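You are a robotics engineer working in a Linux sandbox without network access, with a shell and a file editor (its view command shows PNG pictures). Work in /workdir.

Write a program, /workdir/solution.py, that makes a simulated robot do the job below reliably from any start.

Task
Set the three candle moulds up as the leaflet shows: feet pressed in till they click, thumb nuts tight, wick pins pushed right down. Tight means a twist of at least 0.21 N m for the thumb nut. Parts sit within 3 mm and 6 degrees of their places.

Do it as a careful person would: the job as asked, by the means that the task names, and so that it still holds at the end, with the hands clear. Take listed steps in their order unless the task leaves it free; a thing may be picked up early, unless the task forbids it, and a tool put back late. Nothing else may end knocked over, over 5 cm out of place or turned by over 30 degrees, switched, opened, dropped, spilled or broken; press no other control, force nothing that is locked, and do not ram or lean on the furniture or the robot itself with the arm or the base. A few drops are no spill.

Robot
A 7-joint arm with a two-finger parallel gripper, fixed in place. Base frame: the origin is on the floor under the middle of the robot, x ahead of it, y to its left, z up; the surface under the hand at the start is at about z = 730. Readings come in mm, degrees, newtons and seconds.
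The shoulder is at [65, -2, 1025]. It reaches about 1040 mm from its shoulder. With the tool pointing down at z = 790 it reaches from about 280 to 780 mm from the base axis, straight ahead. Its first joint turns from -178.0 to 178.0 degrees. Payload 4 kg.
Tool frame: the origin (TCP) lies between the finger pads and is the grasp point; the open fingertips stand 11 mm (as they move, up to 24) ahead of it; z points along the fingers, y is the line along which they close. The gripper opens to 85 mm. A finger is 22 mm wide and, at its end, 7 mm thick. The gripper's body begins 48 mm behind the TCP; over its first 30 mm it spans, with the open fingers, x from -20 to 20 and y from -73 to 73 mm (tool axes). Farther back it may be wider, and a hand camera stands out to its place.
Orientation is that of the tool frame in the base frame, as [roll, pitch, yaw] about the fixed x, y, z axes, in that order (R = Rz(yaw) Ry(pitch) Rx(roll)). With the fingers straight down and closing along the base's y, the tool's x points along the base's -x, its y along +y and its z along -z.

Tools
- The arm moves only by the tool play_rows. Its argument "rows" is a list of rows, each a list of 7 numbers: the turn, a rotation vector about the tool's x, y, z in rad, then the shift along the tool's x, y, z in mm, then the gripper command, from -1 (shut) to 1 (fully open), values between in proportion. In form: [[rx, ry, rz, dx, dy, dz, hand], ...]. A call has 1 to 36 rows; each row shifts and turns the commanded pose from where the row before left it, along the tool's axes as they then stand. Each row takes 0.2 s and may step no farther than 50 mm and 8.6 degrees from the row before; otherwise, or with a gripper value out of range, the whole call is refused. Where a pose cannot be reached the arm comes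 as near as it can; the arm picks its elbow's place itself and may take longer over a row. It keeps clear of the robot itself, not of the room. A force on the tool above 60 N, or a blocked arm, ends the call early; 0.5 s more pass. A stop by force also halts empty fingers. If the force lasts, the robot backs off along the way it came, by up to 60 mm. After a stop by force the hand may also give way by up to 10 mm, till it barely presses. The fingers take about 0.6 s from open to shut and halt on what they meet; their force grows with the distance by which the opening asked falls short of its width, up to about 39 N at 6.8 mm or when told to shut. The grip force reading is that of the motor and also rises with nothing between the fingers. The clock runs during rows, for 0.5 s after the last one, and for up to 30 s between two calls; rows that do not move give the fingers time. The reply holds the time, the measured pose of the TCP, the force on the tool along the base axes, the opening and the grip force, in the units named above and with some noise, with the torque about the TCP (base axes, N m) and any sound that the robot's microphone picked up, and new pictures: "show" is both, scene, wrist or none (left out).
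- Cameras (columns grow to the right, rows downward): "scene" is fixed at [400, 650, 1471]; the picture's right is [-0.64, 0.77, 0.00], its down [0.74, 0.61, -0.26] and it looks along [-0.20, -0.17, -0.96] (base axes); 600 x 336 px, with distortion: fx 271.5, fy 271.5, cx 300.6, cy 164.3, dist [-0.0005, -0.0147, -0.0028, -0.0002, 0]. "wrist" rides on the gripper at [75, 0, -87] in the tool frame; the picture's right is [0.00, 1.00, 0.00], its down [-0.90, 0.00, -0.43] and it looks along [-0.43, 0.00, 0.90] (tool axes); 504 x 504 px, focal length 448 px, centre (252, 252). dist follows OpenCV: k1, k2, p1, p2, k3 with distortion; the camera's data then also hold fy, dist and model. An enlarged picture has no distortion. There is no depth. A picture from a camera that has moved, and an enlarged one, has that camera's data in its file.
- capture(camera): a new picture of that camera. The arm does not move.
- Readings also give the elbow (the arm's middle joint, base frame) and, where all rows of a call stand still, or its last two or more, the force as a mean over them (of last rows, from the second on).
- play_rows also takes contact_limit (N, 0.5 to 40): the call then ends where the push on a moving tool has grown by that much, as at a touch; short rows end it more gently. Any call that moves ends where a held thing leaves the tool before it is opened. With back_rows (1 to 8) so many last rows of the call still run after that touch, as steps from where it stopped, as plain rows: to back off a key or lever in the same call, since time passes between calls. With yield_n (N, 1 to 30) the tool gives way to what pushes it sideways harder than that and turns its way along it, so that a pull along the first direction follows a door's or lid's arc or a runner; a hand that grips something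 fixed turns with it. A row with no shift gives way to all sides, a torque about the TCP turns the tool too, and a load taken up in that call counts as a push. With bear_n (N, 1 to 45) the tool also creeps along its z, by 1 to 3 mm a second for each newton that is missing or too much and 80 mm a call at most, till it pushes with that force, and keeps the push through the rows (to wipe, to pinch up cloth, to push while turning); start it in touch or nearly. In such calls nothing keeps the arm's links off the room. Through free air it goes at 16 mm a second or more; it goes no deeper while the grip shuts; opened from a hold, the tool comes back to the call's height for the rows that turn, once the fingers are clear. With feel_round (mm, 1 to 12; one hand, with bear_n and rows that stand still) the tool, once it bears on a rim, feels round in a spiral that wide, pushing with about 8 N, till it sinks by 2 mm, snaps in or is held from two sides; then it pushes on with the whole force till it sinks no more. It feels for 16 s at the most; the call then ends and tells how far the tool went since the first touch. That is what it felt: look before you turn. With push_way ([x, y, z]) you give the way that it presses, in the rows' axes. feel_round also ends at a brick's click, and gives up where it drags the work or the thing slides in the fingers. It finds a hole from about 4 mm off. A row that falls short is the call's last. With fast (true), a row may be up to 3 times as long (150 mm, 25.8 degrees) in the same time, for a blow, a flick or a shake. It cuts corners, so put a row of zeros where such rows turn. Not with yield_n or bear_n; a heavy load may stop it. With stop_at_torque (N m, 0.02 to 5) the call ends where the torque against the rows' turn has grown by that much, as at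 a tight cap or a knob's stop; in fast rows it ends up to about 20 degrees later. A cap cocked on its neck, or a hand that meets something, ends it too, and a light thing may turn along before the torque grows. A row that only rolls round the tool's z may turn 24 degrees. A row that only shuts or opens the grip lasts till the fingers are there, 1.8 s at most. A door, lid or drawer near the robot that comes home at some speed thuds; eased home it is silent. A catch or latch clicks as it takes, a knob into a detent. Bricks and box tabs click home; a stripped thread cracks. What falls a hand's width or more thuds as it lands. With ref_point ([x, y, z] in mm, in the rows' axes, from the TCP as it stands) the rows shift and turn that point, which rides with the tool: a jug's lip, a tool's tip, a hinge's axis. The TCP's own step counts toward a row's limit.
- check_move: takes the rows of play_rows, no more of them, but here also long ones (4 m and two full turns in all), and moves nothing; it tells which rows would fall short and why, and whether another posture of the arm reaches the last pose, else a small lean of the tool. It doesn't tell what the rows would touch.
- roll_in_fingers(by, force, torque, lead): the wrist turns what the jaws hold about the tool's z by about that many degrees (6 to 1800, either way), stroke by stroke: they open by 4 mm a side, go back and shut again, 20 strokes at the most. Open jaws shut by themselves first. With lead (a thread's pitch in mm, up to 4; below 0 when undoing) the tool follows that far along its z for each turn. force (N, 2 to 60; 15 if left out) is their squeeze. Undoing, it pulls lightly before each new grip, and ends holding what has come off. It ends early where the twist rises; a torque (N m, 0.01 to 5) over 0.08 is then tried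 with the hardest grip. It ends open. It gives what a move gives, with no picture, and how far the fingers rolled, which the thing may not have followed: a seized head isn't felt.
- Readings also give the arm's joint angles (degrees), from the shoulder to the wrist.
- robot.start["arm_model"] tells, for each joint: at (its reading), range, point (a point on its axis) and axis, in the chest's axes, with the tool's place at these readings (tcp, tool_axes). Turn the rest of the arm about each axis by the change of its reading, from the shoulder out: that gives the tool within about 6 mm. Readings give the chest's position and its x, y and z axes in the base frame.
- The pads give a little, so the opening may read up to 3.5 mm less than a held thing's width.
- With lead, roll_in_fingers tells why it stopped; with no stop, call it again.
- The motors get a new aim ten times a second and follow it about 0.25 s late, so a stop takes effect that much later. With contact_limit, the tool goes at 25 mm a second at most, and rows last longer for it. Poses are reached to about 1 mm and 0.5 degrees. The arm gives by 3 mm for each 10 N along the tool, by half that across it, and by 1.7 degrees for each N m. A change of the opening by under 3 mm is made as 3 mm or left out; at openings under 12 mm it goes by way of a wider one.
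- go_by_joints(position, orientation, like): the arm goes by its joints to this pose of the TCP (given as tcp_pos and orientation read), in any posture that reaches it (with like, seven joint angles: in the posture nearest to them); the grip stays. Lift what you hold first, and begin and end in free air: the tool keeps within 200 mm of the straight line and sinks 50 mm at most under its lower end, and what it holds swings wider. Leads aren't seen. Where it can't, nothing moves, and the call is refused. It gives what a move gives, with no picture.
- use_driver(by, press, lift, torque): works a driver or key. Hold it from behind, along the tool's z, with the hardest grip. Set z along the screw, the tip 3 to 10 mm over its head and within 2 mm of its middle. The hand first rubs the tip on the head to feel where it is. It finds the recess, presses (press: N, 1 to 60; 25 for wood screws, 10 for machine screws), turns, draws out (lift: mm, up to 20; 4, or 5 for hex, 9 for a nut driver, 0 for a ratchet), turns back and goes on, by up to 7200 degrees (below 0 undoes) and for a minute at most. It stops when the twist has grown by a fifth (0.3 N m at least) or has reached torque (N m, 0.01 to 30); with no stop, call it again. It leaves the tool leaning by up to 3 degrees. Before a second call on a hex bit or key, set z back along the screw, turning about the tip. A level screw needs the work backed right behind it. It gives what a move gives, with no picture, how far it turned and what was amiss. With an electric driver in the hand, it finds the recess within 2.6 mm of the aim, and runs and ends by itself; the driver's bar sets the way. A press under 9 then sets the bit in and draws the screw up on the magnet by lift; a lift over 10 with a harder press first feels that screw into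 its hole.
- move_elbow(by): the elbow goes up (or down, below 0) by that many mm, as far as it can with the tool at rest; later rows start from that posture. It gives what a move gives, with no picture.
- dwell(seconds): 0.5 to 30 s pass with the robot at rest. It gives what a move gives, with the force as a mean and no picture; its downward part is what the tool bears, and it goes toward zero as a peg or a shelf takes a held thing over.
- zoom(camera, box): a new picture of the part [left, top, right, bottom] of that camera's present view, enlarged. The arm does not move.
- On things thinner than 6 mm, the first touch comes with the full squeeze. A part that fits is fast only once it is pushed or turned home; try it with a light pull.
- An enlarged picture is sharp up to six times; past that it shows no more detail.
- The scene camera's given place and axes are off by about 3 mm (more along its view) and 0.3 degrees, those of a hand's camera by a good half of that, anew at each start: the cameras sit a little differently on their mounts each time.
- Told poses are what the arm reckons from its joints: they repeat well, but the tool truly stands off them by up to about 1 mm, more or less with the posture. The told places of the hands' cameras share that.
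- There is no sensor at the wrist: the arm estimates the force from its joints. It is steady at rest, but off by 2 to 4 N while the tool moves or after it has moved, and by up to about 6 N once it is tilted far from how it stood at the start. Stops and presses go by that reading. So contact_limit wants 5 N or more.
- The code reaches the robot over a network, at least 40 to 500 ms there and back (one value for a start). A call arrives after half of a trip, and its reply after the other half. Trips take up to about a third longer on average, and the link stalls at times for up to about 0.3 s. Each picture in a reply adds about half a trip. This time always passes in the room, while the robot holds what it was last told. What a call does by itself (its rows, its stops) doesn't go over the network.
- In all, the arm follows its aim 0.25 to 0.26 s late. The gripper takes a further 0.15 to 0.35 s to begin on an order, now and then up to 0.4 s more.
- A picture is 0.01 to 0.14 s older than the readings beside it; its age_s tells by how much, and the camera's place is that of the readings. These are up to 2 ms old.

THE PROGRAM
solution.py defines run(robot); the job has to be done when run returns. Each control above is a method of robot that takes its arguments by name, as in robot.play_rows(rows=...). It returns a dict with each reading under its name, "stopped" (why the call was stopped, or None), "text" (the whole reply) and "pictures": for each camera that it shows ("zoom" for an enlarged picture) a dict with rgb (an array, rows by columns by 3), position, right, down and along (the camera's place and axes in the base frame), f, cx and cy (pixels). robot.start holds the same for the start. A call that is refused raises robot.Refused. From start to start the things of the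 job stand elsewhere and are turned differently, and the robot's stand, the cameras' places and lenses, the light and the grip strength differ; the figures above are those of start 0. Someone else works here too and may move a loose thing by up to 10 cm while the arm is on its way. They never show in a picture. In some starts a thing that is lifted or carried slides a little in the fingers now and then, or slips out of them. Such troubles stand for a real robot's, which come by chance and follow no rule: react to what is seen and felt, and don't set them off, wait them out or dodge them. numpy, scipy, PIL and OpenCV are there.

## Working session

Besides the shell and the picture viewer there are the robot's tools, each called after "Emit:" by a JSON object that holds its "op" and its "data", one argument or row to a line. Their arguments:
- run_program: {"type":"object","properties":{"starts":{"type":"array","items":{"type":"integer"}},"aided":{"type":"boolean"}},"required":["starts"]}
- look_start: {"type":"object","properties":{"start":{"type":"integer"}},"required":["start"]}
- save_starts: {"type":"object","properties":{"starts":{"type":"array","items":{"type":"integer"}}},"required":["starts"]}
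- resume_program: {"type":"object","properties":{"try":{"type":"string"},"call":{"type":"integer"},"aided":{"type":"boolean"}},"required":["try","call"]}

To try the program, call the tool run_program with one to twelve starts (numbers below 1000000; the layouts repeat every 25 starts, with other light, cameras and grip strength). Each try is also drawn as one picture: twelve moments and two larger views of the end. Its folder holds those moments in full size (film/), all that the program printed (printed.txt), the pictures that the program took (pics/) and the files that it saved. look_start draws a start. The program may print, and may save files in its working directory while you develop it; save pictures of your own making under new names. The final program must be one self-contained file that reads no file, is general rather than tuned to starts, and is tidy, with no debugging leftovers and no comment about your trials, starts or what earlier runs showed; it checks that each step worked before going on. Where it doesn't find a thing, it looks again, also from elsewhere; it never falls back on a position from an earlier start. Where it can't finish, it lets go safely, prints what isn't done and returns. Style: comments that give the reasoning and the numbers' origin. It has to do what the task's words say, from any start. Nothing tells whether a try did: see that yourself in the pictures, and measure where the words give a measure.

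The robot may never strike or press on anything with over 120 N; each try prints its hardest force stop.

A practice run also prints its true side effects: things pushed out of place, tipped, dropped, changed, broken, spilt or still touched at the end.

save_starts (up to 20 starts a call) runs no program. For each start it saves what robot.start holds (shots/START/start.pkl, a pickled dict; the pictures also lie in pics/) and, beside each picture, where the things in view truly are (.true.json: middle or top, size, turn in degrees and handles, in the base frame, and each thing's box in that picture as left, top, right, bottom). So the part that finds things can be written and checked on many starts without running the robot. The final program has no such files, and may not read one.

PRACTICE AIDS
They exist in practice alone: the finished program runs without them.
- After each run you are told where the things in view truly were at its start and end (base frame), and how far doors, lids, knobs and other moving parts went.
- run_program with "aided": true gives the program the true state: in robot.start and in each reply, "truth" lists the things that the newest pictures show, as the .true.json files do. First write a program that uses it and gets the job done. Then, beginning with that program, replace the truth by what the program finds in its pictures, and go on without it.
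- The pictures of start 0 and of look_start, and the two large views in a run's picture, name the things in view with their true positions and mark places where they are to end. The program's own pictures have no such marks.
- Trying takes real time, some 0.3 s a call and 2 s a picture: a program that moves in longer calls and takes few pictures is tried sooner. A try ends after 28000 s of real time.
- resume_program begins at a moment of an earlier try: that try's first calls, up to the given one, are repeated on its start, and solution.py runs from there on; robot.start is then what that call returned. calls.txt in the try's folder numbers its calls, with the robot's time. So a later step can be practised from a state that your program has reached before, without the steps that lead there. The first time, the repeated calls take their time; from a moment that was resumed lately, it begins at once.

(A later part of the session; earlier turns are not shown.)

```bash
cd /workdir && cat src/a_shapes.py src/b_vision.py
```

```text
"""Sets up the candle mould set as its leaflet shows: feet, tubes, bridge, thumb nuts, wick pins.

Every part has a known shape, whose edges are fitted to pictures of the hand's camera. A part is
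measured where it lies, again in the fingers, and its place is measured just before it goes in.
Parts that lie on their side, lean, or are too far off for an upright hand are first stood on a
free spot of the board. Units are mm, degrees and newtons; a pose is a 4 x 4 matrix in the base
frame.
"""
import itertools

import cv2
import numpy as np
from scipy import ndimage
from scipy.spatial.transform import Rotation

# ------------------------------------------------------------------------------------------------
# Poses
# ------------------------------------------------------------------------------------------------

UP = np.array([0.0, 0.0, 1.0])
EYE = np.eye(3)
DOWN = np.diag([1.0, -1.0, -1.0])   # the tool pointing down, its camera on the +x side


def unit(v):
    return v / np.maximum(np.linalg.norm(v, axis=-1, keepdims=True), 1e-9)


def wrap(angle):
    return (angle + 180) % 360 - 180


def turn(axis, angle):
    """Rotation matrix about an axis (a vector, or 0, 1, 2 for x, y, z)."""
    axis = EYE[axis] if isinstance(axis, int) else unit(np.asarray(axis, float))
    return cv2.Rodrigues(axis * np.radians(angle))[0]


def pose(place=(0, 0, 0), axes=EYE):
    T = np.eye(4)
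    T[:3, :3], T[:3, 3] = axes, place
    return T


def inverse(T):
    return pose(-T[:3, :3].T @ T[:3, 3], T[:3, :3].T)


def apply(T, points):
    return np.asarray(points) @ T[:3, :3].T + T[:3, 3]


def shifted(T, by):
    return pose(T[:3, 3] + by, T[:3, :3])


def turned(T, R, about):
    return pose(R @ (T[:3, 3] - about) + about, R @ T[:3, :3])


def angle_between(a, b):
    return np.degrees(np.arccos(np.clip(unit(a) @ unit(b), -1, 1)))


def turn_between(A, B):
    return np.degrees(np.arccos(np.clip((np.trace(A[:3, :3].T @ B[:3, :3]) - 1) / 2, -1, 1)))


def heading(v):
    return np.degrees(np.arctan2(v[1], v[0]))


def swing(a, b):
    """The smallest rotation that takes direction a to direction b."""
    axis = np.cross(a, b)
    return turn(axis if np.linalg.norm(axis) > 1e-9 else 0, angle_between(a, b))


# ------------------------------------------------------------------------------------------------
# Shapes. All sizes were measured in enlarged pictures of the parts, to about 0.2 mm. A shape's
# origin is the middle of its underside, as it stands in the finished set.
# ------------------------------------------------------------------------------------------------

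TABLE_Z = 730.0
BOARD_THICK = 9.0
BOARD_HALF = np.array([290.0, 170.0])
PLATE_HALF = np.array([137.0, 39.8])
PLATE_THICK = 12.0
SEAT_HIGH = 6.0
FLANGE_HIGH = 17.0
FOOT_HIGH = 28.0
TUBE_LONG = 80.0
POST_X = 124.0
POST_TOP = 140.3
BRIDGE_THICK = 14.0
BRIDGE_Z = PLATE_THICK + FLANGE_HIGH + TUBE_LONG    # the bridge lies on the tubes
NUT_HIGH = 16.0
PIN_ROD = 100.0
PIN_LONG = 121.0
HOLDER_HIGH = 40.0
ROUND = 32                                          # sides that stand for a circle

# For each mould: its sides, half its flange's width, and its seat's place along the plate.
MOULDS = {"square": (4, 24.5, -75.0), "round": (ROUND, 27.0, 0.0), "six-sided": (6, 26.5, 75.0)}


def lathe(sides, profile, creases=(), ribs=(), x=0.0, stretch=(1, 1)):
    """Faces and edges of a many-sided body with this profile of (half width, height) pairs.

    The rings listed in creases, and the corners along the stretches listed in ribs, always show
    in a picture. Other edges have too little contrast, and count only where they form an outline.
    """
    a = 2 * np.pi * (np.arange(sides) + (0.5 if sides == 4 else 0)) / sides
    ring = np.c_[np.cos(a), np.sin(a)] / np.cos(np.pi / sides) * stretch
    V = np.array([np.c_[ring * r + [x, 0], np.full(sides, z)] for r, z in profile])
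    W = np.roll(V, -1, axis=1)
    faces = np.stack([V[:-1], W[:-1], W[1:], V[1:]], axis=2)
    N = unit(np.cross(faces[:, :, 2] - faces[:, :, 0], faces[:, :, 3] - faces[:, :, 1]))
    edges = [(V[i, k], W[i, k], N[i - 1, k], N[i, k], i in creases)
             for i in range(1, len(profile) - 1) for k in range(sides)]
    edges += [(V[i, k], V[i + 1, k], N[i, k - 1], N[i, k], i in ribs and sides <= 6)
              for i in range(len(profile) - 1) for k in range(sides)]
    return faces.reshape(-1, 4, 3), [e for e in edges if e[2] @ e[3] < 0.9999]


def block(half, high, **marks):
    return lathe(4, [(0, 0), (1, 0), (1, high), (0, high)], stretch=half, **marks)


def hole(radius, x, z, side):
    """The mouth of a hole in a face at height z that looks up (side 1) or down (side -1)."""
    profile = [(radius + 0.1, z), (radius, z), (radius, z - 0.1 * side)][::side]
    return lathe(16, profile, creases=[1], x=x)


def face_points(face, gap):
    a, b, c, d = face
    u = np.linspace(0, 1, 2 + int(max(np.linalg.norm([b - a, c - d], axis=1)) / gap))[:, None, None]
    v = np.linspace(0, 1, 2 + int(np.linalg.norm(d - a) / gap))[:, None]
    return ((a + u * (b - a)) * (1 - v) + (d + u * (c - d)) * v).reshape(-1, 3)


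def thinned(points, cell):
    """One point for each cube of this size: the one farthest out from the points' middle."""
    points = points[np.argsort(-np.linalg.norm(points - points.mean(axis=0), axis=1))]
    return points[np.unique(np.round(points / cell), axis=0, return_index=True)[1]]


class Shape:
    """Faces that hide things, points along the edges, and a cloud of points on the surface."""

    def __init__(self, pieces, gap=2.0):
        self.pieces = pieces
        self.faces = np.concatenate([faces for faces, _ in pieces])
        a, b, n1, n2, crease = map(np.array, zip(*[e for _, edges in pieces for e in edges]))
        counts = np.maximum(1, np.round(np.linalg.norm(b - a, axis=1) / gap)).astype(int)
        i = np.repeat(np.arange(len(a)), counts)
        t = np.concatenate([(np.arange(n) + 0.5) / n for n in counts])
        self.points = a[i] + t[:, None] * (b - a)[i]
        self.tangents, self.crease = unit(b - a)[i], crease[i]
        self.normals = n1[i], n2[i]
        corners = self.faces.reshape(-1, 3)
        self.low, self.high = corners.min(axis=0), corners.max(axis=0)
        self.middle = (self.low + self.high) / 2
        self.radius = np.linalg.norm(corners - self.middle, axis=1).max()
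        self.cloud = thinned(np.concatenate([face_points(face, 3) for face in self.faces]), 4)


def joined(members):
    """One shape made of several, each given with its pose."""
    return Shape([(apply(T, faces), [(*apply(T, [a, b]), T[:3, :3] @ n1, T[:3, :3] @ n2, crease)
                                     for a, b, n1, n2, crease in edges])
                  for shape, T in members for faces, edges in shape.pieces], gap=2.5)


def foot_shape(sides, r):
    spigot = r - 6.5
    return Shape([lathe(sides, [(0, 0), (r - 0.8, 0), (r, 0.8), (r, FLANGE_HIGH),
                                (spigot, FLANGE_HIGH), (spigot, 23.9), (spigot - 2.5, FOOT_HIGH),
                                (12, FOOT_HIGH), (2.55, 16.6), (2.55, 0), (3, 0)],
                        creases=[3, 4, 6, 7, 8, 9], ribs=[2])])


def tube_shape(sides, r):
    outer, inner = r - 3, r - 6
    return Shape([lathe(sides, [(inner, 1), (inner, 0), (outer, 0), (outer, TUBE_LONG),
                                (inner, TUBE_LONG), (inner, 1)], creases=[1, 2, 3, 4], ribs=[2])])


def plate_shape():
    z, top = PLATE_THICK, PLATE_THICK + SEAT_HIGH
    seats = [lathe(sides, [(r + 4, z), (r + 3.6, z), (r + 3.6, top), (r + 3.1, top),
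                           (r + 0.6, top - 2.3), (r + 0.6, z), (r, z)], creases=[1, 5], x=x)
             for sides, r, x in MOULDS.values()]
    posts = [lathe(16, [(3.85, z), (3.85, POST_TOP - 0.9), (3, POST_TOP), (0, POST_TOP)],
                   creases=[2], x=x) for x in (-POST_X, POST_X)]
    return Shape(seats + posts + [block(PLATE_HALF, z - 0.5)], gap=3)


def bridge_shape():
    holes = [(4.25, -POST_X), (4.25, POST_X)] + [(2.1, x) for _, _, x in MOULDS.values()]
    return Shape([block((137.5, 12), BRIDGE_THICK, creases=[1, 2])]
                 + [hole(r, x, z, side) for r, x in holes
                    for z, side in ((BRIDGE_THICK, 1), (0, -1))], gap=3)


PLATE = plate_shape()
BRIDGE = bridge_shape()
BOARD = Shape([block(BOARD_HALF, BOARD_THICK)], gap=8)
HOLDER = Shape([block((85, 15), HOLDER_HIGH)], gap=3)
NUT = Shape([lathe(12, [(4.4, 1), (4.4, 0), (8.2, 0), (8.2, 5.8), (14.5, 5.8), (14.5, 15),
                        (13.5, NUT_HIGH), (4.4, NUT_HIGH), (4.4, 1)], creases=[1, 2, 6, 7])],
            gap=1.5)
PIN = Shape([lathe(24, [(0, 0), (1.9, 0), (1.9, PIN_ROD), (5.8, PIN_ROD), (7.4, 101),
                        (7.4, 116.5), (5, PIN_LONG), (0, PIN_LONG)], creases=[6])])


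# ------------------------------------------------------------------------------------------------
# Fitting a shape to pictures
# ------------------------------------------------------------------------------------------------

class View:
    """A picture, its camera's pose, and the faces (fingers, other parts) that hide things in it."""

    def __init__(self, picture, hand=np.zeros((0, 4, 3))):
        self.rgb = picture["rgb"]
        self.f = picture["f"]
        self.centre = np.array([picture["cx"], picture["cy"]]) - 0.5    # counted in pixel middles
        u, _, vt = np.linalg.svd(np.c_[picture["right"], picture["down"], picture["along"]])
        self.told = self.camera = pose(picture["position"], u @ vt)
        self.hand = self.cover = hand
        self.smooth = cv2.GaussianBlur(self.rgb.astype(np.float32), (0, 0), 0.8)
        self.fields = {}

    @property
    def eye(self):
        return self.camera[:3, 3]

    def project(self, points):
        q = (points - self.eye) @ self.camera[:3, :3]
        return q[..., :2] / np.maximum(q[..., 2:], 1.0) * self.f + self.centre

    def contains(self, pixels, border=3):
        size = np.array(self.rgb.shape[1::-1])
        return ((pixels >= border) & (pixels <= size - 1 - border)).all(axis=-1)

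    def scale(self, point):
        """Pixels per mm at this point."""
        return self.f / max((point - self.eye) @ self.camera[:3, 2], 1.0)

    def direction_field(self, blur):
        """The edges' direction as (cos, sin) of its double angle, near length 1 on a clear edge."""
        if blur not in self.fields:
            image = np.sqrt(self.smooth) * 16       # evens out contrast between light and shade
            gx, gy = (cv2.Sobel(image, -1, *d, scale=1 / 8) for d in ((1, 0), (0, 1)))
            weight = 1 / ((gx * gx + gy * gy).sum(axis=2) + 5.0 ** 2)   # grain stays well below 5
            field = np.dstack([(gx * gx - gy * gy).sum(axis=2), 2 * (gx * gy).sum(axis=2)])
            self.fields[blur] = cv2.GaussianBlur(field * weight[..., None], (0, 0), blur)
        return self.fields[blur]


def sample(image, pixels):
    """The image's values at a 2D array of pixel places; zero outside it."""
    return cv2.remap(image, pixels.astype(np.float32), None, cv2.INTER_LINEAR)


def hidden(points, eye, faces):
    """Which points lie at least half a millimetre behind one of these convex faces."""
    faces = (faces - eye).astype(np.float32)
    normals = np.cross(faces[:, 2] - faces[:, 0], faces[:, 3] - faces[:, 1])
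    depths = (normals * faces[:, 0]).sum(axis=1)
    front = depths < 0
    if not front.any() or not len(points):
        return np.zeros(len(points), bool)
    faces, rays = faces[front], (points - eye).astype(np.float32)
    rays *= 1 - 0.5 / np.linalg.norm(rays, axis=1, keepdims=True)
    behind = rays @ normals[front].T < depths[front]
    for k in range(4):
        behind &= rays @ np.cross(faces[:, k], faces[:, (k + 1) % 4]).T <= 0
    return behind.any(axis=1)


def outline(shape, T, view, clip=True):
    """The edge points that the view should show: their indices, pixels, and normals in it."""
    eye = apply(inverse(T), view.eye)
    a, b = (((eye - shape.points) * n).sum(axis=1) > 0 for n in shape.normals)
    i = np.flatnonzero(np.where(shape.crease, a | b, a != b))
    if clip:
        i = i[view.contains(view.project(apply(T, shape.points[i])))]
        i = i[~hidden(apply(T, shape.points[i]), view.eye, view.cover)]
    i = i[~hidden(shape.points[i], eye, shape.faces)]
    pixels = view.project(apply(T, shape.points[i]))
    along = view.project(apply(T, shape.points[i] + 0.1 * shape.tangents[i])) - pixels
    # Edges that run toward the camera crowd into a few pixels and would count many times over.
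    keep = np.linalg.norm(along, axis=1) > 0.025 * view.scale(apply(T, shape.middle))
    return i[keep], pixels[keep], unit(along[keep])[:, ::-1] * [1, -1]


def edge_offsets(view, pixels, normals, reach):
    """For each pixel, how far along its normal a clear edge lies; nan where there is none."""
    steps = np.arange(-reach - 2, reach + 3)
    line = pixels[:, None] + steps[None, :, None] * normals[:, None]
    aside = normals[:, None, ::-1] * [1.5, -1.5]
    left, middle, right = (sample(view.smooth, line + k * aside) for k in (-1, 0, 1))
    profile = (left + middle + right) / 3
    slope = np.linalg.norm(profile[:, 2:] - profile[:, :-2], axis=2) / 2
    slant = np.linalg.norm(right - left, axis=2)[:, 2:-2] / 3
    before, here, after = slope[:, :-2], slope[:, 1:-1], slope[:, 2:]
    # An edge is a peak of the slope above the grain, and runs within 30 degrees of the model's.
    peak = (here >= before) & (here > after) & (here > 2.0) & (slant < 0.6 * here + 0.5)
    merit = peak * np.minimum(here, 7.0) * np.exp(-1.5 * (steps[2:-2] / reach) ** 2)
    rows, best = np.arange(len(pixels)), merit.argmax(axis=1)
    before, here, after = before[rows, best], here[rows, best], after[rows, best]
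    offsets = steps[best + 2] + 0.5 * (before - after) / np.minimum(before - 2 * here + after, -1e-6)
    return np.where(merit[rows, best] > 0, offsets, np.nan)


def edge_equations(shape, T, view, reach, about):
    """Each matched edge point's miss in mm, and how a small shift and turn would close it.

    Returns the rows, the misses, their weights, and how many points the view should show.
    """
    i, pixels, normals = outline(shape, T, view)
    if not len(i):
        return np.zeros((0, 6)), np.zeros(0), np.zeros(0), 0
    scale = view.scale(apply(T, shape.middle))
    reach = max(2, round(reach * scale))
    offsets = edge_offsets(view, pixels, normals, reach)
    ok = np.isfinite(offsets)
    points, normals = apply(T, shape.points[i[ok]]), normals[ok]
    across = np.c_[normals, -((pixels[ok] - view.centre) * normals).sum(axis=1) / view.f]
    across = across @ view.camera[:3, :3].T
    scales = view.f / ((points - view.eye) @ view.camera[:3, 2])
    # A point is good to about 0.7 px, but its neighbours share part of its error.
    weights = 1 / ((1.5 / scales) ** 2 + 0.3 ** 2) / (1 + (offsets[ok] / (0.35 * reach)) ** 2)
    rows = np.c_[across, np.cross(points - about, across)]
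    return rows, offsets[ok] / scales, weights, len(i)


def agreement(shape, T, views):
    """The share of the shape's edge points that have an edge under them, and their number."""
    hits = count = 0
    for view in views:
        _, pixels, normals = outline(shape, T, view)
        if len(pixels):
            slack = max(1.0, 0.4 * view.scale(apply(T, shape.middle)))
            hits += (abs(edge_offsets(view, pixels, normals, int(slack) + 1)) < slack).sum()
            count += len(pixels)
    return hits / max(count, 1), count


FREE = (8, 8, 8, 15, 15, 15)            # how far a guess may be off: along and about x, y, z
FLAT = (8, 8, 0.01, 0.01, 0.01, 15)     # the same for a thing that stands on a known surface


def fit(shape, T, views, doubt=FREE, reaches=(3, 3, 2, 1.5, 1, 0.7, 0.7), axes=EYE, about=None):
    """Moves the pose T till the shape's edges lie on those in the views.

    doubt is given in these axes, for turns about this point of the shape. reaches is how far
    from the model, in mm, each round looks for edges.
    """
    about = shape.middle if about is None else about
    frame = np.kron(np.eye(2), axes)
    prior = frame @ np.diag(1 / np.r_[doubt[:3], np.radians(doubt[3:])] ** 2) @ frame.T
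    moved = np.zeros(6)
    for reach in reaches:
        pivot = apply(T, about)
        found = [edge_equations(shape, T, view, reach, pivot)[:3] for view in views]
        rows, misses, weights = map(np.concatenate, zip(*found))
        step = np.linalg.solve(rows.T @ (rows * weights[:, None]) + prior,
                               rows.T @ (weights * misses) - prior @ moved)
        moved += step
        T = shifted(turned(T, cv2.Rodrigues(step[3:])[0], pivot), step[:3])
    return T


def sweep(shape, T, views, shifts, blur, most=90):
    """How well the edges' directions agree with the shape at T, for each of many shifts of it."""
    total, count = np.zeros(len(shifts)), np.zeros(len(shifts))
    for view in views:
        i, pixels, normals = outline(shape, T, view, clip=False)
        some = np.linspace(0, len(i) - 1, min(most, len(i))).astype(int)
        points, pixels, (nx, ny) = apply(T, shape.points[i[some]]), pixels[some], normals[some].T
        q = ((points - view.eye) @ view.camera[:3, :3]).astype(np.float32)
        q = q + (shifts @ view.camera[:3, :3]).astype(np.float32)[:, None]
        at = q[..., :2] * (view.f / np.maximum(q[..., 2:], 1)) + view.centre.astype(np.float32)
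        field = sample(view.direction_field(blur), at)
        total += field[..., 0] @ (nx * nx - ny * ny) + field[..., 1] @ (2 * nx * ny)
        # Points outside the picture count a little against a place, so that a scrap can't win.
        count += 0.4 * len(points) + 0.6 * (field[..., 0] != 0).sum(axis=1)
    return total / np.maximum(count, 1)


def grid(half, step):
    """Level shifts that fill a square."""
    line = np.arange(-half, half + 0.01, step)
    return np.array([(x, y, 0.0) for x in line for y in line])


def calibrate(views, plate):
    """The error of the camera's mount, and the plate's pose, from views of it from all sides."""
    mount, moved = np.eye(4), np.zeros(6)
    # The mount is off by about 2 mm and 0.2 degrees. The plate lies level, on the board.
    prior = np.diag(1 / np.r_[[2.0] * 3, [0.004] * 3, 9, 9, 0.1, 1e-4, 1e-4, 0.1] ** 2)
    for reach in (4, 3, 3, 2, 2, 1.5, 1, 0.7, 0.7):
        above = plate[2, 3] - TABLE_Z - BOARD_THICK
        matrix, vector = prior.copy(), -prior @ np.r_[moved, 0, 0, above, 0, 0, 0]
        for view in views:
            rows, misses, weights, _ = edge_equations(PLATE, plate, view, reach, plate[:3, 3])
            spin = rows[:, 3:] + np.cross(plate[:3, 3] - view.eye, rows[:, :3])
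            R = view.camera[:3, :3]
            rows = np.c_[-rows[:, :3] @ R, -spin @ R, rows]
            matrix += rows.T @ (rows * weights[:, None])
            vector += rows.T @ (weights * misses)
        step = np.linalg.solve(matrix, vector)
        moved += step[:6]
        mount = mount @ pose(step[:3], cv2.Rodrigues(step[3:6])[0])
        plate = shifted(turned(plate, cv2.Rodrigues(step[9:])[0], plate[:3, 3]), step[6:9])
        for view in views:
            view.camera = view.told @ mount
    return mount, plate
```

```bash
cd /workdir && cat src/c_arm.py src/d_scene.py src/f_job.py
```

```text
# ------------------------------------------------------------------------------------------------
# The arm and the hand
# ------------------------------------------------------------------------------------------------

# From robot.start["arm_model"]. The arm is straight at 735 mm; its wrist bends by 117 degrees and
# rolls by 175 at the most. The limits here leave room for small corrections.
SHOULDER = np.array([60.0, 0.0, 1025.0])
UPPER_ARM, FOREARM, WRIST_TO_TCP = 420.8, 314.4, 309.5
SHORTEST, LONGEST, BEND_LIMIT, TWIST_LIMIT = 250.0, 732.0, 113.0, 155.0
LEAN_LIMIT = 58.0       # leaning farther from upright, the hand's body would come down on things
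WIDE_OPEN = 85.0
CAMERA = pose((75, 0, -87), turn(2, 90) @ turn(0, -25.5))   # in the tool, as the manual gives it


class Trouble(Exception):
    """A step did not go as it should."""


def fingertip(opening):
    """How far the fingertips stand ahead of the TCP. The fingers swing on links 57.5 mm long."""
    return np.sqrt(57.5 ** 2 - (opening / 2 - 5.5) ** 2) - 33


def hand_boxes(opening):
    """Boxes round the hand in tool axes, as x, y and z ranges, measured in pictures of it."""
    tip, y = fingertip(opening), opening / 2
    finger = [[(-11, 11), (y, y + 7.5), (tip - 38, tip)],           # pad
              [(-8, 8), (y + 7, y + 15), (tip - 38, tip - 7)],      # its backing
              [(-16, 16), (y - 3, y + 31), (tip - 56, tip - 36)],   # knuckle
              [(-20, 20), (0, max(y + 31, 66)), (-98, tip - 56)]]   # links
    other = [[x, (-far, -near), z] for x, (near, far), z in finger]
    body = [[(-20, 20), (-40, 40), (-98, -48)],                     # palm
            [(-38, 38), (-38, 38), (-300, -95)],                    # motor and wrist
            [(-55, -37), (-17, 17), (-120, -84)],                   # box on the motor's back
            [(62, 98), (-17, 17), (-116, -82)],                     # camera
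            [(38, 64), (-10, 10), (-126, -103)],                    # its bracket
            [(37, 82), (-47, 47), (-162, -135)]]                    # housing on the wrist
    return np.array(finger + other + body, float)


def box_corners(boxes):
    return np.stack([boxes[:, [0, 1, 2], pick] for pick in itertools.product((0, 1), repeat=3)], 1)


def box_faces(boxes):
    sides = [[0, 1, 3, 2], [4, 6, 7, 5], [0, 4, 5, 1], [2, 3, 7, 6], [0, 2, 6, 4], [1, 5, 7, 3]]
    return box_corners(boxes)[:, sides].reshape(-1, 4, 3)


def to_course(T, roll=0.0):
    """A pose as the wrist's place, the tool's lean, and its twist against the arm's heading.

    The twist is about the last joint's angle, and is given within half a turn of roll. Straight
    lines in these numbers stay in reach and don't wind that joint past its stop.
    """
    wrist, lean = T[:3, 3] - WRIST_TO_TCP * T[:3, 2], swing(-UP, T[:3, 2])
    twist = heading(lean.T @ T[:3, 0]) - heading(wrist - SHOULDER)
    return np.r_[wrist, cv2.Rodrigues(lean)[0].ravel()[:2], roll + wrap(twist - roll)]


def from_course(course):
    R = (cv2.Rodrigues(np.r_[course[3:5], 0])[0]
         @ turn(2, course[5] + heading(course[:3] - SHOULDER)) @ DOWN)
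    return pose(course[:3] + WRIST_TO_TCP * R[:, 2], R)


def strain(T):
    """How awkward a pose is for the arm with its elbow up; infinite if it is out of reach."""
    course = to_course(T)
    out, twist, lean = course[:3] - SHOULDER, abs(course[5]), angle_between(T[:3, 2], -UP)
    stretch = np.linalg.norm(out)
    if not SHORTEST < stretch < LONGEST or twist > TWIST_LIMIT or lean > LEAN_LIMIT:
        return np.inf
    droop = np.arccos((stretch ** 2 + FOREARM ** 2 - UPPER_ARM ** 2) / (2 * stretch * FOREARM))
    bend = angle_between(turn(np.cross(UP, out), np.degrees(droop)) @ out, T[:3, 2])
    if bend > BEND_LIMIT:
        return np.inf
    return (max(stretch - 705, 0) / 4 + max(290 - stretch, 0) / 10 + max(twist - 100, 0) / 25
            + max(bend - 102, 0) / 5 + (lean / 25) ** 2)


def within_stretch(course, stretch=720.0):
    """The course point, drawn in toward the robot if the arm would be too short for it."""
    out = course[:3] - SHOULDER
    share = np.sqrt(stretch ** 2 - out[2] ** 2) / np.hypot(*out[:2])
    return np.r_[SHOULDER[:2] + out[:2] * min(share, 1), course[2:]]


def steps_between(a, b, step=36.0):
    """Poses from course point a to b, at most this many mm and 7.5 degrees apart."""
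    for count in itertools.count(1):
        poses = [from_course(a + (b - a) * t) for t in np.linspace(0, 1, count + 1)]
        if all(np.linalg.norm(A[:3, 3] - B[:3, 3]) <= step and turn_between(A, B) <= 7.5
               for A, B in itertools.pairwise(poses)):
            return poses[1:]


class Arm:
    """The robot's controls in terms of poses. Every move is reckoned from the measured pose."""

    def __init__(self, robot):
        self.robot = robot
        self.opening = WIDE_OPEN
        self.mount = np.eye(4)      # how the camera truly sits against its told place
        self.offset = np.eye(4)     # from the tool's told pose to the one that the camera's implies
        self.sounds = ""
        self.read(robot.start)

    def read(self, reply):
        axes = Rotation.from_euler("xyz", reply["orientation"], degrees=True).as_matrix()
        self.tool = pose(reply["tcp_pos"], axes) @ self.offset
        self.sounds += " ".join(line for line in reply["text"].splitlines() if "heard" in line)
        self.width, self.force = reply["gripper_width"], np.array(reply["wrist_force"])
        self.roll, self.reply = reply["joint angles"][6], reply
        return reply["stopped"]

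    def follow(self, poses, **options):
        """Plays a row to each pose. Returns why the arm stopped early, if it did."""
        rows = []
        for A, B in itertools.pairwise([self.tool] + poses):
            step = inverse(A) @ B
            rows.append([*map(float, Rotation.from_matrix(step[:3, :3]).as_rotvec()),
                         *map(float, step[:3, 3]), float(self.opening / WIDE_OPEN * 2 - 1)])
        for first in range(0, len(rows), 36):
            if self.read(self.robot.play_rows(rows=rows[first:first + 36], **options)):
                break
        return self.reply["stopped"]

    def line(self, goal, step=20.0, rest=0, **options):
        """Moves straight to a nearby pose, this many mm a row, and rests there for some rows."""
        shift = goal[:3, 3] - self.tool[:3, 3]
        spin = Rotation.from_matrix(goal[:3, :3] @ self.tool[:3, :3].T).as_rotvec()
        count = int(max(np.linalg.norm(shift) / step, np.degrees(np.linalg.norm(spin)) / 6)) + 1
        poses = [pose(self.tool[:3, 3] + shift * t, cv2.Rodrigues(spin * t)[0] @ self.tool[:3, :3])
                 for t in np.arange(1, count + 1) / count]
        return self.follow(poses + [goal] * rest, **options)

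    def shift(self, by, **options):
        return self.line(shifted(self.tool, by), **options)

    def settle(self, goal, within=0.3):
        """Friction in the joints leaves a move up to 1 mm short; this makes up for it."""
        for _ in range(5):
            if (np.linalg.norm(goal[:3, 3] - self.tool[:3, 3]) < within
                    and turn_between(goal, self.tool) < within / 2):
                return
            self.line(goal)

    def grip(self, opening):
        self.opening = float(np.clip(opening, 0, WIDE_OPEN))
        self.follow([self.tool])

    def look(self, box=None):
        """A view from the hand's camera, or an enlarged one of this box in its picture."""
        if box is None:
            picture = self.robot.capture(camera="wrist")["pictures"]["wrist"]
        else:
            picture = self.robot.zoom(camera="wrist", box=box)["pictures"]["zoom"]
        view = View(picture)
        view.camera = view.told @ self.mount
        # The told poses of tool and camera differ by up to 1 mm, by the posture. Things are
        # measured from the camera's, so the tool's is brought into line with that.
        tool = view.told @ inverse(CAMERA)
        self.offset, self.tool = self.offset @ inverse(self.tool) @ tool, tool
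        view.hand = view.cover = apply(tool, box_faces(hand_boxes(self.width)[:8]))
        return view


# ------------------------------------------------------------------------------------------------
# The parts, the free space, and plans that keep to it
# ------------------------------------------------------------------------------------------------

PLAY = 10.0     # the fingers open this much wider than a part: 5 mm a side, for errors of about 1
GATE = 60.0     # from this far back the camera sees a whole part, clear of the fingers
ROOMY = 14.0    # the distance kept from things on the way


class Part:
    """A part of the set: how it may be held, where it belongs, and where it was last seen.

    holds lists pairs of a height on the part's axis that the pads cover, and how far past it the
    fingertips go. The tool may pitch by up to lean against that axis while the part goes in. The
    part first touches its place at entry above its final height.
    """

    def __init__(self, kind, name, shape, sides, width, holds, lean, place, entry):
        self.kind, self.name, self.shape, self.sides = kind, name, shape, sides
        self.width, self.holds, self.lean = width, holds, lean
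        self.place, self.entry = pose(place), entry     # in the plate's frame
        self.box = np.c_[shape.low, shape.high][None]
        self.T = None
        self.placed = False

    @property
    def turns(self):
        """The turns about its axis that leave it looking the same."""
        return np.arange(self.sides) * 360 / self.sides

    def grasps(self):
        """Tool poses in the part's frame that bring the pads onto two opposite faces."""
        first = 15 if self.sides == 12 else 0
        for angle, pitch in itertools.product(self.turns, np.arange(-180, 180, 7.5)):
            R = turn(2, first + angle) @ DOWN @ turn(1, pitch)
            for rank, (height, bite) in enumerate(self.holds):
                yield pose(height * UP - R[:, 2] * (fingertip(self.width) - bite), R), rank


def make_parts():
    """The parts in the leaflet's order."""
    feet = [Part("foot", f"{name} foot", foot_shape(sides, r), sides, 2 * r,
                 [(11, 6), (14, 5), (16, 4.5)], 16, (x, 0, PLATE_THICK), SEAT_HIGH)
            for name, (sides, r, x) in MOULDS.items()]
    tubes = [Part("tube", f"{name} tube", tube_shape(sides, r), sides, 2 * r - 6,
                  [(60, 10), (68, 10), (48, 10)], 16, (x, 0, PLATE_THICK + FLANGE_HIGH),
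                  FOOT_HIGH - FLANGE_HIGH)
             for name, (sides, r, x) in MOULDS.items()]
    bridge = Part("bridge", "bridge", BRIDGE, 2, 24, [(8, 5)], 8, (0, 0, BRIDGE_Z),
                  POST_TOP - BRIDGE_Z)
    top = BRIDGE_Z + BRIDGE_THICK
    nuts = [Part("nut", "thumb nut", NUT, 12, 29, [(10, 6.5), (11, 5)], 0, (x, 0, top),
                 POST_TOP - top) for x in (-POST_X, POST_X)]
    pins = [Part("pin", "wick pin", PIN, ROUND, 14.8, [(111, 7), (113, 6)], 23,
                 (x, 0, top - PIN_ROD), PIN_ROD) for _, _, x in MOULDS.values()]
    return feet + tubes + [bridge] + nuts + pins


class Scene:
    """What is known to stand where."""

    def __init__(self):
        self.parts = make_parts()
        self.board = self.holder = self.plate = None
        self.assembly = PLATE               # the plate with the parts that are on it
        self.clutter = np.zeros((0, 3))     # points on things that don't belong to the set

    def move_plate(self, plate):
        for part in self.parts:
            if part.placed:
                part.T = plate @ inverse(self.plate) @ part.T
        self.plate = plate

    def mark(self, part, placed):
        part.placed = placed
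        self.assembly = joined([(PLATE, np.eye(4))] + [(p.shape, inverse(self.plate) @ p.T)
                                                       for p in self.parts if p.placed])

    def things(self, without=None):
        return [(PLATE, self.plate), (HOLDER, self.holder)] + [
            (p.shape, p.T) for p in self.parts if p.T is not None and p is not without]

    def ground(self, points, border=0.0):
        """The height of the table, the board or the seats' rims under these points."""
        height = np.full(len(points), TABLE_Z)
        for T, half, high in ((self.board, BOARD_HALF, BOARD_THICK),
                              (self.plate, PLATE_HALF, PLATE_THICK + SEAT_HIGH)):
            height[(abs(apply(inverse(T), points)[:, :2]) < half + border).all(axis=1)] = \
                T[2, 3] + high
        return height


class Room:
    """The free space, as it is with one part taken out."""

    def __init__(self, scene, without=None):
        self.scene = scene
        points = np.concatenate([apply(T, shape.cloud) for shape, T in scene.things(without)])
        self.points = np.r_[points[points[:, 2] > scene.ground(points, 1) + 1], scene.clutter]

    def gaps(self, T, boxes):
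        """How far these boxes at T are above the ground, and from other things (30 mm at most)."""
        corners = box_corners(boxes)
        edges = (corners[:, [0, 1, 2, 3, 0, 1, 4, 5]] + corners[:, [4, 5, 6, 7, 2, 3, 6, 7]]) / 2
        outer = apply(T, np.concatenate([corners, edges], axis=1).reshape(-1, 3))
        low, high = boxes[..., 0], boxes[..., 1]
        points = apply(inverse(T), self.points)
        near = ((points > low.min(axis=0) - 30) & (points < high.max(axis=0) + 30)).all(axis=1)
        outside = np.maximum(abs(points[near, None] - (low + high) / 2) - (high - low) / 2, 0)
        return ((outer[:, 2] - self.scene.ground(outer, 3)).min(),
                np.sqrt((outside ** 2).sum(axis=2).min(initial=30 ** 2)))

    def cost(self, T, width, rise, limit=np.inf):
        """How awkward it is to grip or release at T, coming or going straight up by rise."""
        back = [shifted(T, -distance * T[:3, 2]) for distance in (0, 20, 45)]
        raised = [shifted(T, height * UP) for height in np.arange(rise, 5, -25)]
        cost, least = max(map(strain, back + raised)), np.inf
        for A, opening in [(A, width + PLAY) for A in back] + [(A, width) for A in [T] + raised]:
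            if cost + 25 / least >= limit:
                return np.inf
            above, aside = self.gaps(A, hand_boxes(opening))
            if above < 1.5 or aside < 2:
                return np.inf
            least = min(least, aside)
        return cost + 25 / least

    def best_place(self, part, G, spots, rise):
        """Of these poses for a part held by the grasp G, the handiest: its cost, and itself."""
        best = np.inf, None
        for spot in sorted(spots, key=lambda spot: strain(spot @ G)):
            best = min(best, (self.cost(spot @ G, part.width, rise, best[0]), spot),
                       key=lambda pair: pair[0])
        return best

    def route(self, start, roll, goal, opening, load=None):
        """The lowest way from start to goal that keeps clear: up, across and down.

        load is a held part's pose in the tool and its box. Each leg ends with a rest, since the
        arm follows a quarter of a second late and would cut the corner.
        """
        def gap(T):
            return min(*self.gaps(T, hand_boxes(opening)),
                       *(self.gaps(T @ load[0], load[1]) if load else [np.inf]))

        a, b = to_course(start, roll), to_course(goal)
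        needs = min(gap(start) - 1, ROOMY), ROOMY, min(gap(goal) - 1, ROOMY)
        best = -np.inf, None
        for rise in range(0, 280, 15):
            top = max(a[2], b[2]) + rise
            corners = [a] + [within_stretch(np.r_[c[:2], top, c[3:]]) for c in (a, b)] + [b]
            legs = [steps_between(p, q) for p, q in itertools.pairwise(corners)]
            spare = min(gap(T) - need for leg, need in zip(legs, needs) for T in leg)
            if spare > best[0]:
                best = spare, [T for leg in legs for T in leg + leg[-1:]]
            if spare >= 0:
                break
        if best[0] < -ROOMY / 2:
            raise Trouble("no free way")
        return best[1]


# ------------------------------------------------------------------------------------------------
# The job
# ------------------------------------------------------------------------------------------------

class Job:
    def __init__(self, robot):
        self.arm, self.scene = Arm(robot), Scene()
        self.held = self.in_hand = None     # the part in the fingers, and its pose in the tool

    def travel(self, goal):
        arm = self.arm
        load = self.held and (self.in_hand, self.held.box)
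        if arm.follow(Room(self.scene, self.held).route(arm.tool, arm.roll, goal, arm.width, load)):
            raise Trouble(arm.reply["stopped"])

    def places(self, part):
        return [self.scene.plate @ part.place @ pose(axes=turn(2, angle)) for angle in part.turns]

    def plan(self, part):
        room, best = Room(self.scene, part), (np.inf, None)
        options = [(strain(part.T @ G) + rank / 2 + angle_between(G[:3, 2], -UP) / 15, G)
                   for G, rank in part.grasps() if angle_between(G[:3, 2], -UP) <= part.lean + 0.1]
        for least, G in sorted(options, key=lambda pair: pair[0]):
            if least >= best[0] - 1.6:
                break
            cost = least - strain(part.T @ G) + room.cost(part.T @ G, part.width, 50)
            if cost < best[0]:
                cost += room.best_place(part, G, self.places(part), part.entry + 15)[0]
                best = min(best, (cost, G), key=lambda pair: pair[0])
        return best
```

```bash
cd /workdir && for f in dev/hooks.py dev/x0.py dev/x1.py dev/ld.py dev/vm.py dev/t1.py dev/e5.py dev/build.sh survey.py; do echo "### $f"; cat $f; done
```

```text
### dev/hooks.py


# ---- dev hooks ----
import pickle, time
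np.set_printoptions(precision=2, suppress=True, linewidth=200)
STD = ('clock','tcp_pos','orientation','wrist_force','moment','gripper_width','grip_force','joint angles','elbow','chest position','chest axes')
def say(a, t=''):
    r = a.reply
    print(t, r['clock'], r['tcp_pos'], r['orientation'], 'F', r['wrist_force'], 'M', r['moment'], 'w', r['gripper_width'], r['grip_force'], str(r["stopped"])[:28],
          [l for l in r['text'].split('\n') if l.split(':')[0] not in STD and "joints allow" not in l and not l.startswith(("stopped in", "mean force")) and l.strip()])
def draw(v, items, k=1):
    im = cv2.resize(v.rgb, None, fx=k, fy=k, interpolation=cv2.INTER_CUBIC)
    for sh, T in items:
        for p in outline(sh, T, v)[1]:
            cv2.circle(im, tuple(np.round(((p + .5) * k - .5) * 16).astype(int)), 10, (255, 0, 255), -1, cv2.LINE_AA, 4)
    return im
_n = [0]
def show(tag, v, items=()):
    _n[0] += 1
    cv2.imwrite(f'v{_n[0]:03d}_{tag}.png', draw(v, items)[..., ::-1])
def ps(T):
    return f"{T[:3,3]} yaw {heading(T[:3,0]):.2f} tilt {angle_between(T[:3,2],UP):.2f}"
class Spy:
    def __init__(s, robot): s.r = robot; s.start = robot.start; s.Refused = robot.Refused; s.n = 0
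    def __getattr__(s, name):
        def call(**kw):
            r = getattr(s.r, name)(**kw); s.n += 1
            h = [l for l in r['text'].split('\n') if 'heard' in l]
            if h: print(f'      ## call {s.n} {name} t={r.get("clock")}', h, [k for k in r if k not in STD + ('text', 'pictures', 'truth', 'stopped', 'mean force')])
            return r
        return call
### dev/x0.py

def tpose(t):
    return pose([*t['centre'][:2], t['foot_top_z'][0]], turn(2, t['yaw']))
def truth(a, name=''):
    r = a.robot.capture(camera='scene'); r2 = a.robot.capture(camera='wrist')
    return list({(t['name'], tuple(t['centre'])): t for t in r['truth'] + r2['truth'] if name in t['name']}.values())
def tool_at(p, psi, pitch=0):
    return pose(p, turn(2, psi) @ DOWN @ turn(1, pitch))
def fill(sc, TT):
    by = lambda n: sorted([t for t in TT if t['name'].replace('mould ', '').replace('wick bridge', 'bridge') == n], key=lambda t: -t['centre'][1])
    sc.plate = tpose(by('base plate')[0]); sc.board = tpose(by('candle board')[0]); sc.holder = sc.board @ pose([0, 134, 9])
    seen = {}
    for p in sc.parts:
        k = seen[p.name] = seen.get(p.name, -1) + 1
        if p.kind == 'pin': p.T = sc.holder @ pose([60 * (k - 1), 0, 0]); continue
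        p.T = tpose(by(p.name)[k]) if k < len(by(p.name)) else sc.plate @ p.place
        if p.kind != 'pin' and np.linalg.norm(apply(inverse(sc.plate @ p.place), p.T[:3, 3])) < 6: sc.mark(p, True)
def cal(j):
    a = j.arm; P = j.scene.plate; vs = []
    az = heading(P[:3, 3] - SHOULDER)
    for k in (135, 45, -45, -135):
        j.travel(tool_at([*P[:2, 3], 915], az + k)); vs.append(a.look())
    P = fit(PLATE, P, vs, doubt=(8, 8, 3, .01, .01, 5))
    a.mount, j.scene.plate = calibrate(vs, P)
    print('mount', a.mount[:3, 3], Rotation.from_matrix(a.mount[:3, :3]).as_rotvec(degrees=True), ps(j.scene.plate))
def resume(robot, opening=None, mount=None):
    st = dict(robot.start)
    if 'tcp_pos' not in st:
        st = robot.dwell(seconds=0.5)
    st['pictures'] = robot.capture(camera='wrist')['pictures']; robot.start = st
    j = Job(robot); a = j.arm; a.opening = opening if opening is not None else (0 if st['grip_force'] > 15 else min(85, st['gripper_width']))
    if mount is not None: a.mount = pose(mount[:3], Rotation.from_rotvec(mount[3:], degrees=True).as_matrix())
    return j
def cover(j, v, without):
    v.cover = np.concatenate([v.hand] + [apply(T, s.faces) for s, T in j.scene.things(without)])
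def pick(j, p):
    a = j.arm; t0 = time.time(); cost, G = j.plan(p); print('==', p.name, 'plan', round(cost, 2), 'pitch', round(angle_between(G[:3, 2], -UP)), round(time.time() - t0, 2), 's')
    goal = p.T @ G
    a.grip(p.width + PLAY); j.travel(shifted(goal, -GATE * goal[:3, 2])); v = a.look(); cover(j, v, p)
    p.T = fit(p.shape, p.T, [v], doubt=(8, 8, .5, 1, 1, 10 if p.sides < 20 else .01)); show('gate', v, [(p.shape, p.T)]); print('gate', ps(p.T), np.round(agreement(p.shape, p.T, [v]), 2))
    goal = p.T @ G
    a.line(shifted(goal, -30 * goal[:3, 2])); a.settle(shifted(goal, -30 * goal[:3, 2]), .5)
    a.line(goal, contact_limit=12); a.settle(goal, .7); say(a, 'down')
    a.grip(0); say(a, 'shut')
    a.shift(50 * UP, step=10)
    j.held, j.in_hand = p, inverse(G)
def look_both(j, tag='align'):
    a, p, sc = j.arm, j.held, j.scene
    v = a.look()
    T = fit(p.shape, a.tool @ j.in_hand, [v], doubt=(3, .5, 3, 1, 5, 3 if p.sides < 20 else .01), axes=a.tool[:3, :3])
    ag = agreement(p.shape, T, [v]); im = draw(v, [(p.shape, T)])
    v.cover = np.concatenate([v.hand, apply(T, p.shape.faces)])
    sc.move_plate(fit(sc.assembly, pose([*sc.plate[:2, 3], 739], turn(2, heading(sc.plate[:3, 0]))), [v], doubt=(3, 3, .5, .01, .01, 2))); v.rgb = im
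    show(tag, v, [(sc.assembly, sc.plate)])
    j.in_hand = inverse(a.tool) @ T
    print(tag, 'plate', ps(sc.plate), np.round(agreement(sc.assembly, sc.plate, [v]), 2), 'held', np.round(ag, 2), j.in_hand[:3, 3], 'rel', ps(inverse(sc.plate @ p.place) @ T))
    return v
def hover(j):
    a, p, sc = j.arm, j.held, j.scene
    c, spot = Room(sc, p).best_place(p, inverse(j.in_hand), j.places(p), p.entry + 15); rel = inverse(sc.plate) @ spot
    j.travel(shifted(spot, (p.entry + 32) * UP) @ inverse(j.in_hand))
    for hs in ((26, 20, 15), (11, 8, 5, 2)):
        v = look_both(j)
        for h in hs:
            a.line(shifted(sc.plate @ rel, (p.entry + h) * UP) @ inverse(j.in_hand)); print('   glide', height(j), end='')
        print()
    return rel
def height(j):
    return (inverse(j.scene.plate @ j.held.place) @ j.arm.tool @ j.in_hand)[:3, 3]
def lower(j, limit=8, step=2):
    a = j.arm; a.shift(-(height(j)[2] + 10) * UP, step=step, contact_limit=limit); say(a, f'lowered {height(j)}')
def release(j, rel):
    a, p, sc = j.arm, j.held, j.scene
    a.grip(p.width + PLAY); say(a, 'open'); a.shift(-GATE * a.tool[:3, 2]); j.held = None
    check(j, p, sc.plate @ rel)
def check(j, p, T):
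    a, sc = j.arm, j.scene
    if p.placed: sc.mark(p, False)
    v = a.look(); cover(j, v, p); p.T = fit(p.shape, T, [v], doubt=(3, 3, 3, 3, 3, 3 if p.sides < 20 else .01)); im = draw(v, [(p.shape, p.T)]); ag = agreement(p.shape, p.T, [v])
    v.cover = np.concatenate([v.hand, apply(p.T, p.shape.faces)])
    sc.move_plate(fit(sc.assembly, pose([*sc.plate[:2, 3], 739], turn(2, heading(sc.plate[:3, 0]))), [v], doubt=(3, 3, .5, .01, .01, 2))); v.rgb = im; show('check', v, [(sc.assembly, sc.plate)])
    print('check', ps(inverse(sc.plate @ p.place) @ p.T), np.round(ag, 2), 'plate', ps(sc.plate)); sc.mark(p, True)
def press(j, p, top, opening, forces):
    a, sc = j.arm, j.scene; a.grip(opening)
    G = pose(UP * (top + fingertip(opening) + 6), DOWN)
    c, spot = Room(sc, p).best_place(type('x', (), dict(width=opening - PLAY)), G, j.places(p), 10)
    j.travel(shifted(spot @ G, 20 * UP)); a.line(spot @ G); a.settle(spot @ G)
    for f in forces:
        a.shift(-(10 + f) * UP, step=2, contact_limit=f); say(a, f'press {f}')
        if 'snap' in a.reply['text']: break
    a.line(shifted(spot @ G, 50 * UP)); check(j, p, p.T)

M19 = [-0.19, -0.03, -3.97, -0.09, 0.07, 0.03]
### dev/x1.py

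def zoomed(a, point, half):
    v = View.__new__(View); v.camera = a.tool @ CAMERA; v.f = 448.4; v.centre = np.array([252, 252.])
    c = np.clip(v.project(point), half, 504 - half)
    return a.look([int(c[0] - half), int(c[1] - half), int(c[0] + half), int(c[1] + half)])
def run(robot):
    robot = Spy(robot); j = resume(robot, mount=M19); a = j.arm; sc = j.scene
    fill(sc, truth(a)); sc.plate = shifted(sc.plate, [.7, .4, 0]); a.shift(40 * UP)
    for p in sc.parts[9:12]:
        pick(j, p)
        c, spot = Room(sc, p).best_place(p, inverse(j.in_hand), j.places(p), p.entry + 15); rel = inverse(sc.plate) @ spot
        j.travel(shifted(spot, (p.entry + 20) * UP) @ inverse(j.in_hand)); look_both(j)
        a.line(shifted(sc.plate @ rel, (p.entry + 8) * UP) @ inverse(j.in_hand))
        v = a.look(); z = zoomed(a, apply(a.tool @ j.in_hand, [0, 0, -4]), 63)
        T = fit(PIN, a.tool @ j.in_hand, [v, z], doubt=(2, .5, 2, 1, 2, .01), axes=a.tool[:3, :3]); j.in_hand = inverse(a.tool) @ T
        for w in (v, z): w.cover = np.r_[w.hand, apply(T, PIN.faces)]
        B = fit(BRIDGE, sc.plate @ sc.parts[6].place, [v, z], doubt=(1, 1, .5, .01, .01, 1))
        z2 = draw(z, [(BRIDGE, B)]); show('zoom', z); z.cover = z.hand; z.rgb = z2; show('zoom', z, [(PIN, T)])
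        hole = apply(B, [p.place[0, 3], 0, 14]); err = lambda: (a.tool @ j.in_hand)[:3, 3] - hole
        print('bridge', ps(inverse(sc.plate) @ B), 'tip', err(), 'lean', angle_between(T[:3, 2], UP))
        for h in (6, 4.5, 3, 2, 1):
            a.shift(h * UP - err()); print('   ', err(), end='')
        a.shift(-12 * UP, step=1, contact_limit=5); say(a, f'\n   in {err()}')
        if a.reply['stopped']:
            z = zoomed(a, hole, 42); show('stuck', z)
            a.follow([a.tool] * 3, bear_n=6, feel_round=2); say(a, f'feel {err()}')
        for k in range(4):
            e = err(); a.shift([-e[0] / 2, -e[1] / 2, -min(30, e[2] + 110)], step=3, contact_limit=8); say(a, f'   dn {err()}')
            if a.reply['stopped']: break
        a.shift(-25 * UP, step=2, contact_limit=20); say(a, f'   push {err()}')
        release(j, rel)
### dev/ld.py
import sys,pickle,glob,time;sys.path.insert(0,'/workdir/dev')
from mont import mont
src=''.join(open(f).read() for f in sorted(glob.glob('/workdir/src/*.py')))
exec(compile(src,'src','exec'))
np.set_printoptions(precision=2,suppress=True,linewidth=180)
def load(s,run='009'):
    L=pickle.load(open(f'/workdir/runs/{run}_start{s}/log.pkl','rb'));T={}
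    for e in L:
        for t in e['truth'] or []: T[(t['name'],tuple(t['centre']))]=t
    return L,list(T.values())
def draw(v,items,k=1):
    im=cv2.resize(v.rgb,None,fx=k,fy=k,interpolation=cv2.INTER_CUBIC)
    for sh,T in items:
        for p in outline(sh,T,v)[1]:
            cv2.circle(im,tuple(np.round(((p+.5)*k-.5)*16).astype(int)),10,(255,0,255),-1,cv2.LINE_AA,4)
    return im
### dev/vm.py
import sys,glob;sys.path.insert(0,'/workdir/dev')
from mont import *
fs=sorted(glob.glob(f'/workdir/runs/{sys.argv[1]}*/v[0-9]*.png'))
fs=eval('fs'+sys.argv[2]) if sys.argv[2].startswith('[') and ':' in sys.argv[2] else [fs[i] for i in eval(sys.argv[2])]
mont([Image.open(f) for f in fs],'/workdir/tmp/a.png',int(sys.argv[3]) if len(sys.argv)>3 else 3,int(sys.argv[4]) if len(sys.argv)>4 else None,[f.split('/')[-1] for f in fs])
### dev/t1.py
exec(open('dev/ld.py').read())
for s in (0,1,2,4,5,9,14,16,17,18,20,22):
    L,T=load(s)
    t=[t for t in T if t['name']=='mould base plate'][0]
    P=pose([*t['centre'][:2],739],turn(2,t['yaw']))
    vs=[View(e['pic']) for e in L if e['tag'] in('survey','cal')]
    t0=time.time()
    P=fit(PLATE,P,vs,doubt=(8,8,3,.01,.01,5))
    m,P2=calibrate(vs,P)
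    print(s,t['centre'],t['yaw'],P2[:3,3],round(heading(P2[:3,0]),2),'mount',m[:3,3],Rotation.from_matrix(m[:3,:3]).as_rotvec(degrees=True),'agree',np.array([agreement(PLATE,P2,[v])[0] for v in vs]),round(time.time()-t0,1))
### dev/e5.py
def run(robot):
    a=Arm(robot)
    a.move(a.p*[1,1,0]+[0,0,1080])
    az=np.degrees(np.arctan2(a.p[1],a.p[0]))
    def over(c,h=1190):
        az=np.degrees(np.arctan2(c[1],c[0]-60)); R=down(az,25.4); cam=np.array([c[0],c[1],h])
        W=cam-R@CAM_P-309.5*R[:,2]-[60,0,1025]; r=np.hypot(*W[:2]); m=np.sqrt(720**2-W[2]**2)
        if r>m: cam[:2]-=W[:2]/r*(r-m)
        a.move(cam-R@CAM_P,R)
        if 'reach' in a.last['text']: a.say()
    P=None
    for d in (0,25,-25,50,-50,75):
        over(600*np.array([np.cos(np.radians(az+d)),np.sin(np.radians(az+d))])); r=a.shot('sweep')
        t=[t for t in r['truth'] if t['name']=='mould base plate']
        if t: P=t[0]; break
    c=np.array(P['centre'][:2]); y=np.radians(P['yaw']); ex=np.array([np.cos(y),np.sin(y)]); ey=np.array([-ex[1],ex[0]])
    for u,v in ((-300,-130),(-100,-130),(100,-130),(300,-130),(300,110),(100,110),(-100,110),(-300,110)):
        over(c+ex*u+ey*v); a.shot('survey')
    az=np.degrees(np.arctan2(c[1],c[0]-60))
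    a.move([*(c-60*ey),1010],down(az-135))
    for k in (-135,-45,45,135):
        a.move([*c,915],down(az+k)); a.shot('cal')
    a.log.append(dict(tag='scene',pic=robot.start['pictures']['scene'],truth=robot.start['truth']))
    a.save()
### dev/build.sh
#!/bin/bash
# dev/build.sh [extra files]  -> solution.py
cd /workdir; cat src/*.py "$@" > solution.py; python -c "compile(open('solution.py').read(),'s','exec')"
### survey.py
import json,pickle,sys,numpy as np
for s in range(int(sys.argv[1]),int(sys.argv[2])):
    T={}
    for c in('scene','wrist'):
        for t in json.load(open(f'shots/{s}/pics/000_{c}.true.json'))['things']:
            T[(t['name'],tuple(t.get('centre',[0])))]=t
    st=pickle.load(open(f'shots/{s}/start.pkl','rb'))
    sc=st['pictures']['scene']
    print('==',s,st['tcp_pos'],'cam',sc['position'],sc['along'],sc['f'])
    out=[]
    for k in sorted(T):
        t=T[k]
        if 'size' not in t: out.append(str(t)); continue
        n=t['name'].replace('mould ','').replace('six-sided','hex').replace('square','sq').replace('thumb ','').replace('wick ','')
        out.append(f"{n} {[int(v) for v in t['centre']]} y{int(t['yaw'])}"+(f" TILT{t['tilt']}" if t['tilt']>1 else ''))
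    print('    '+'; '.join(out))
```

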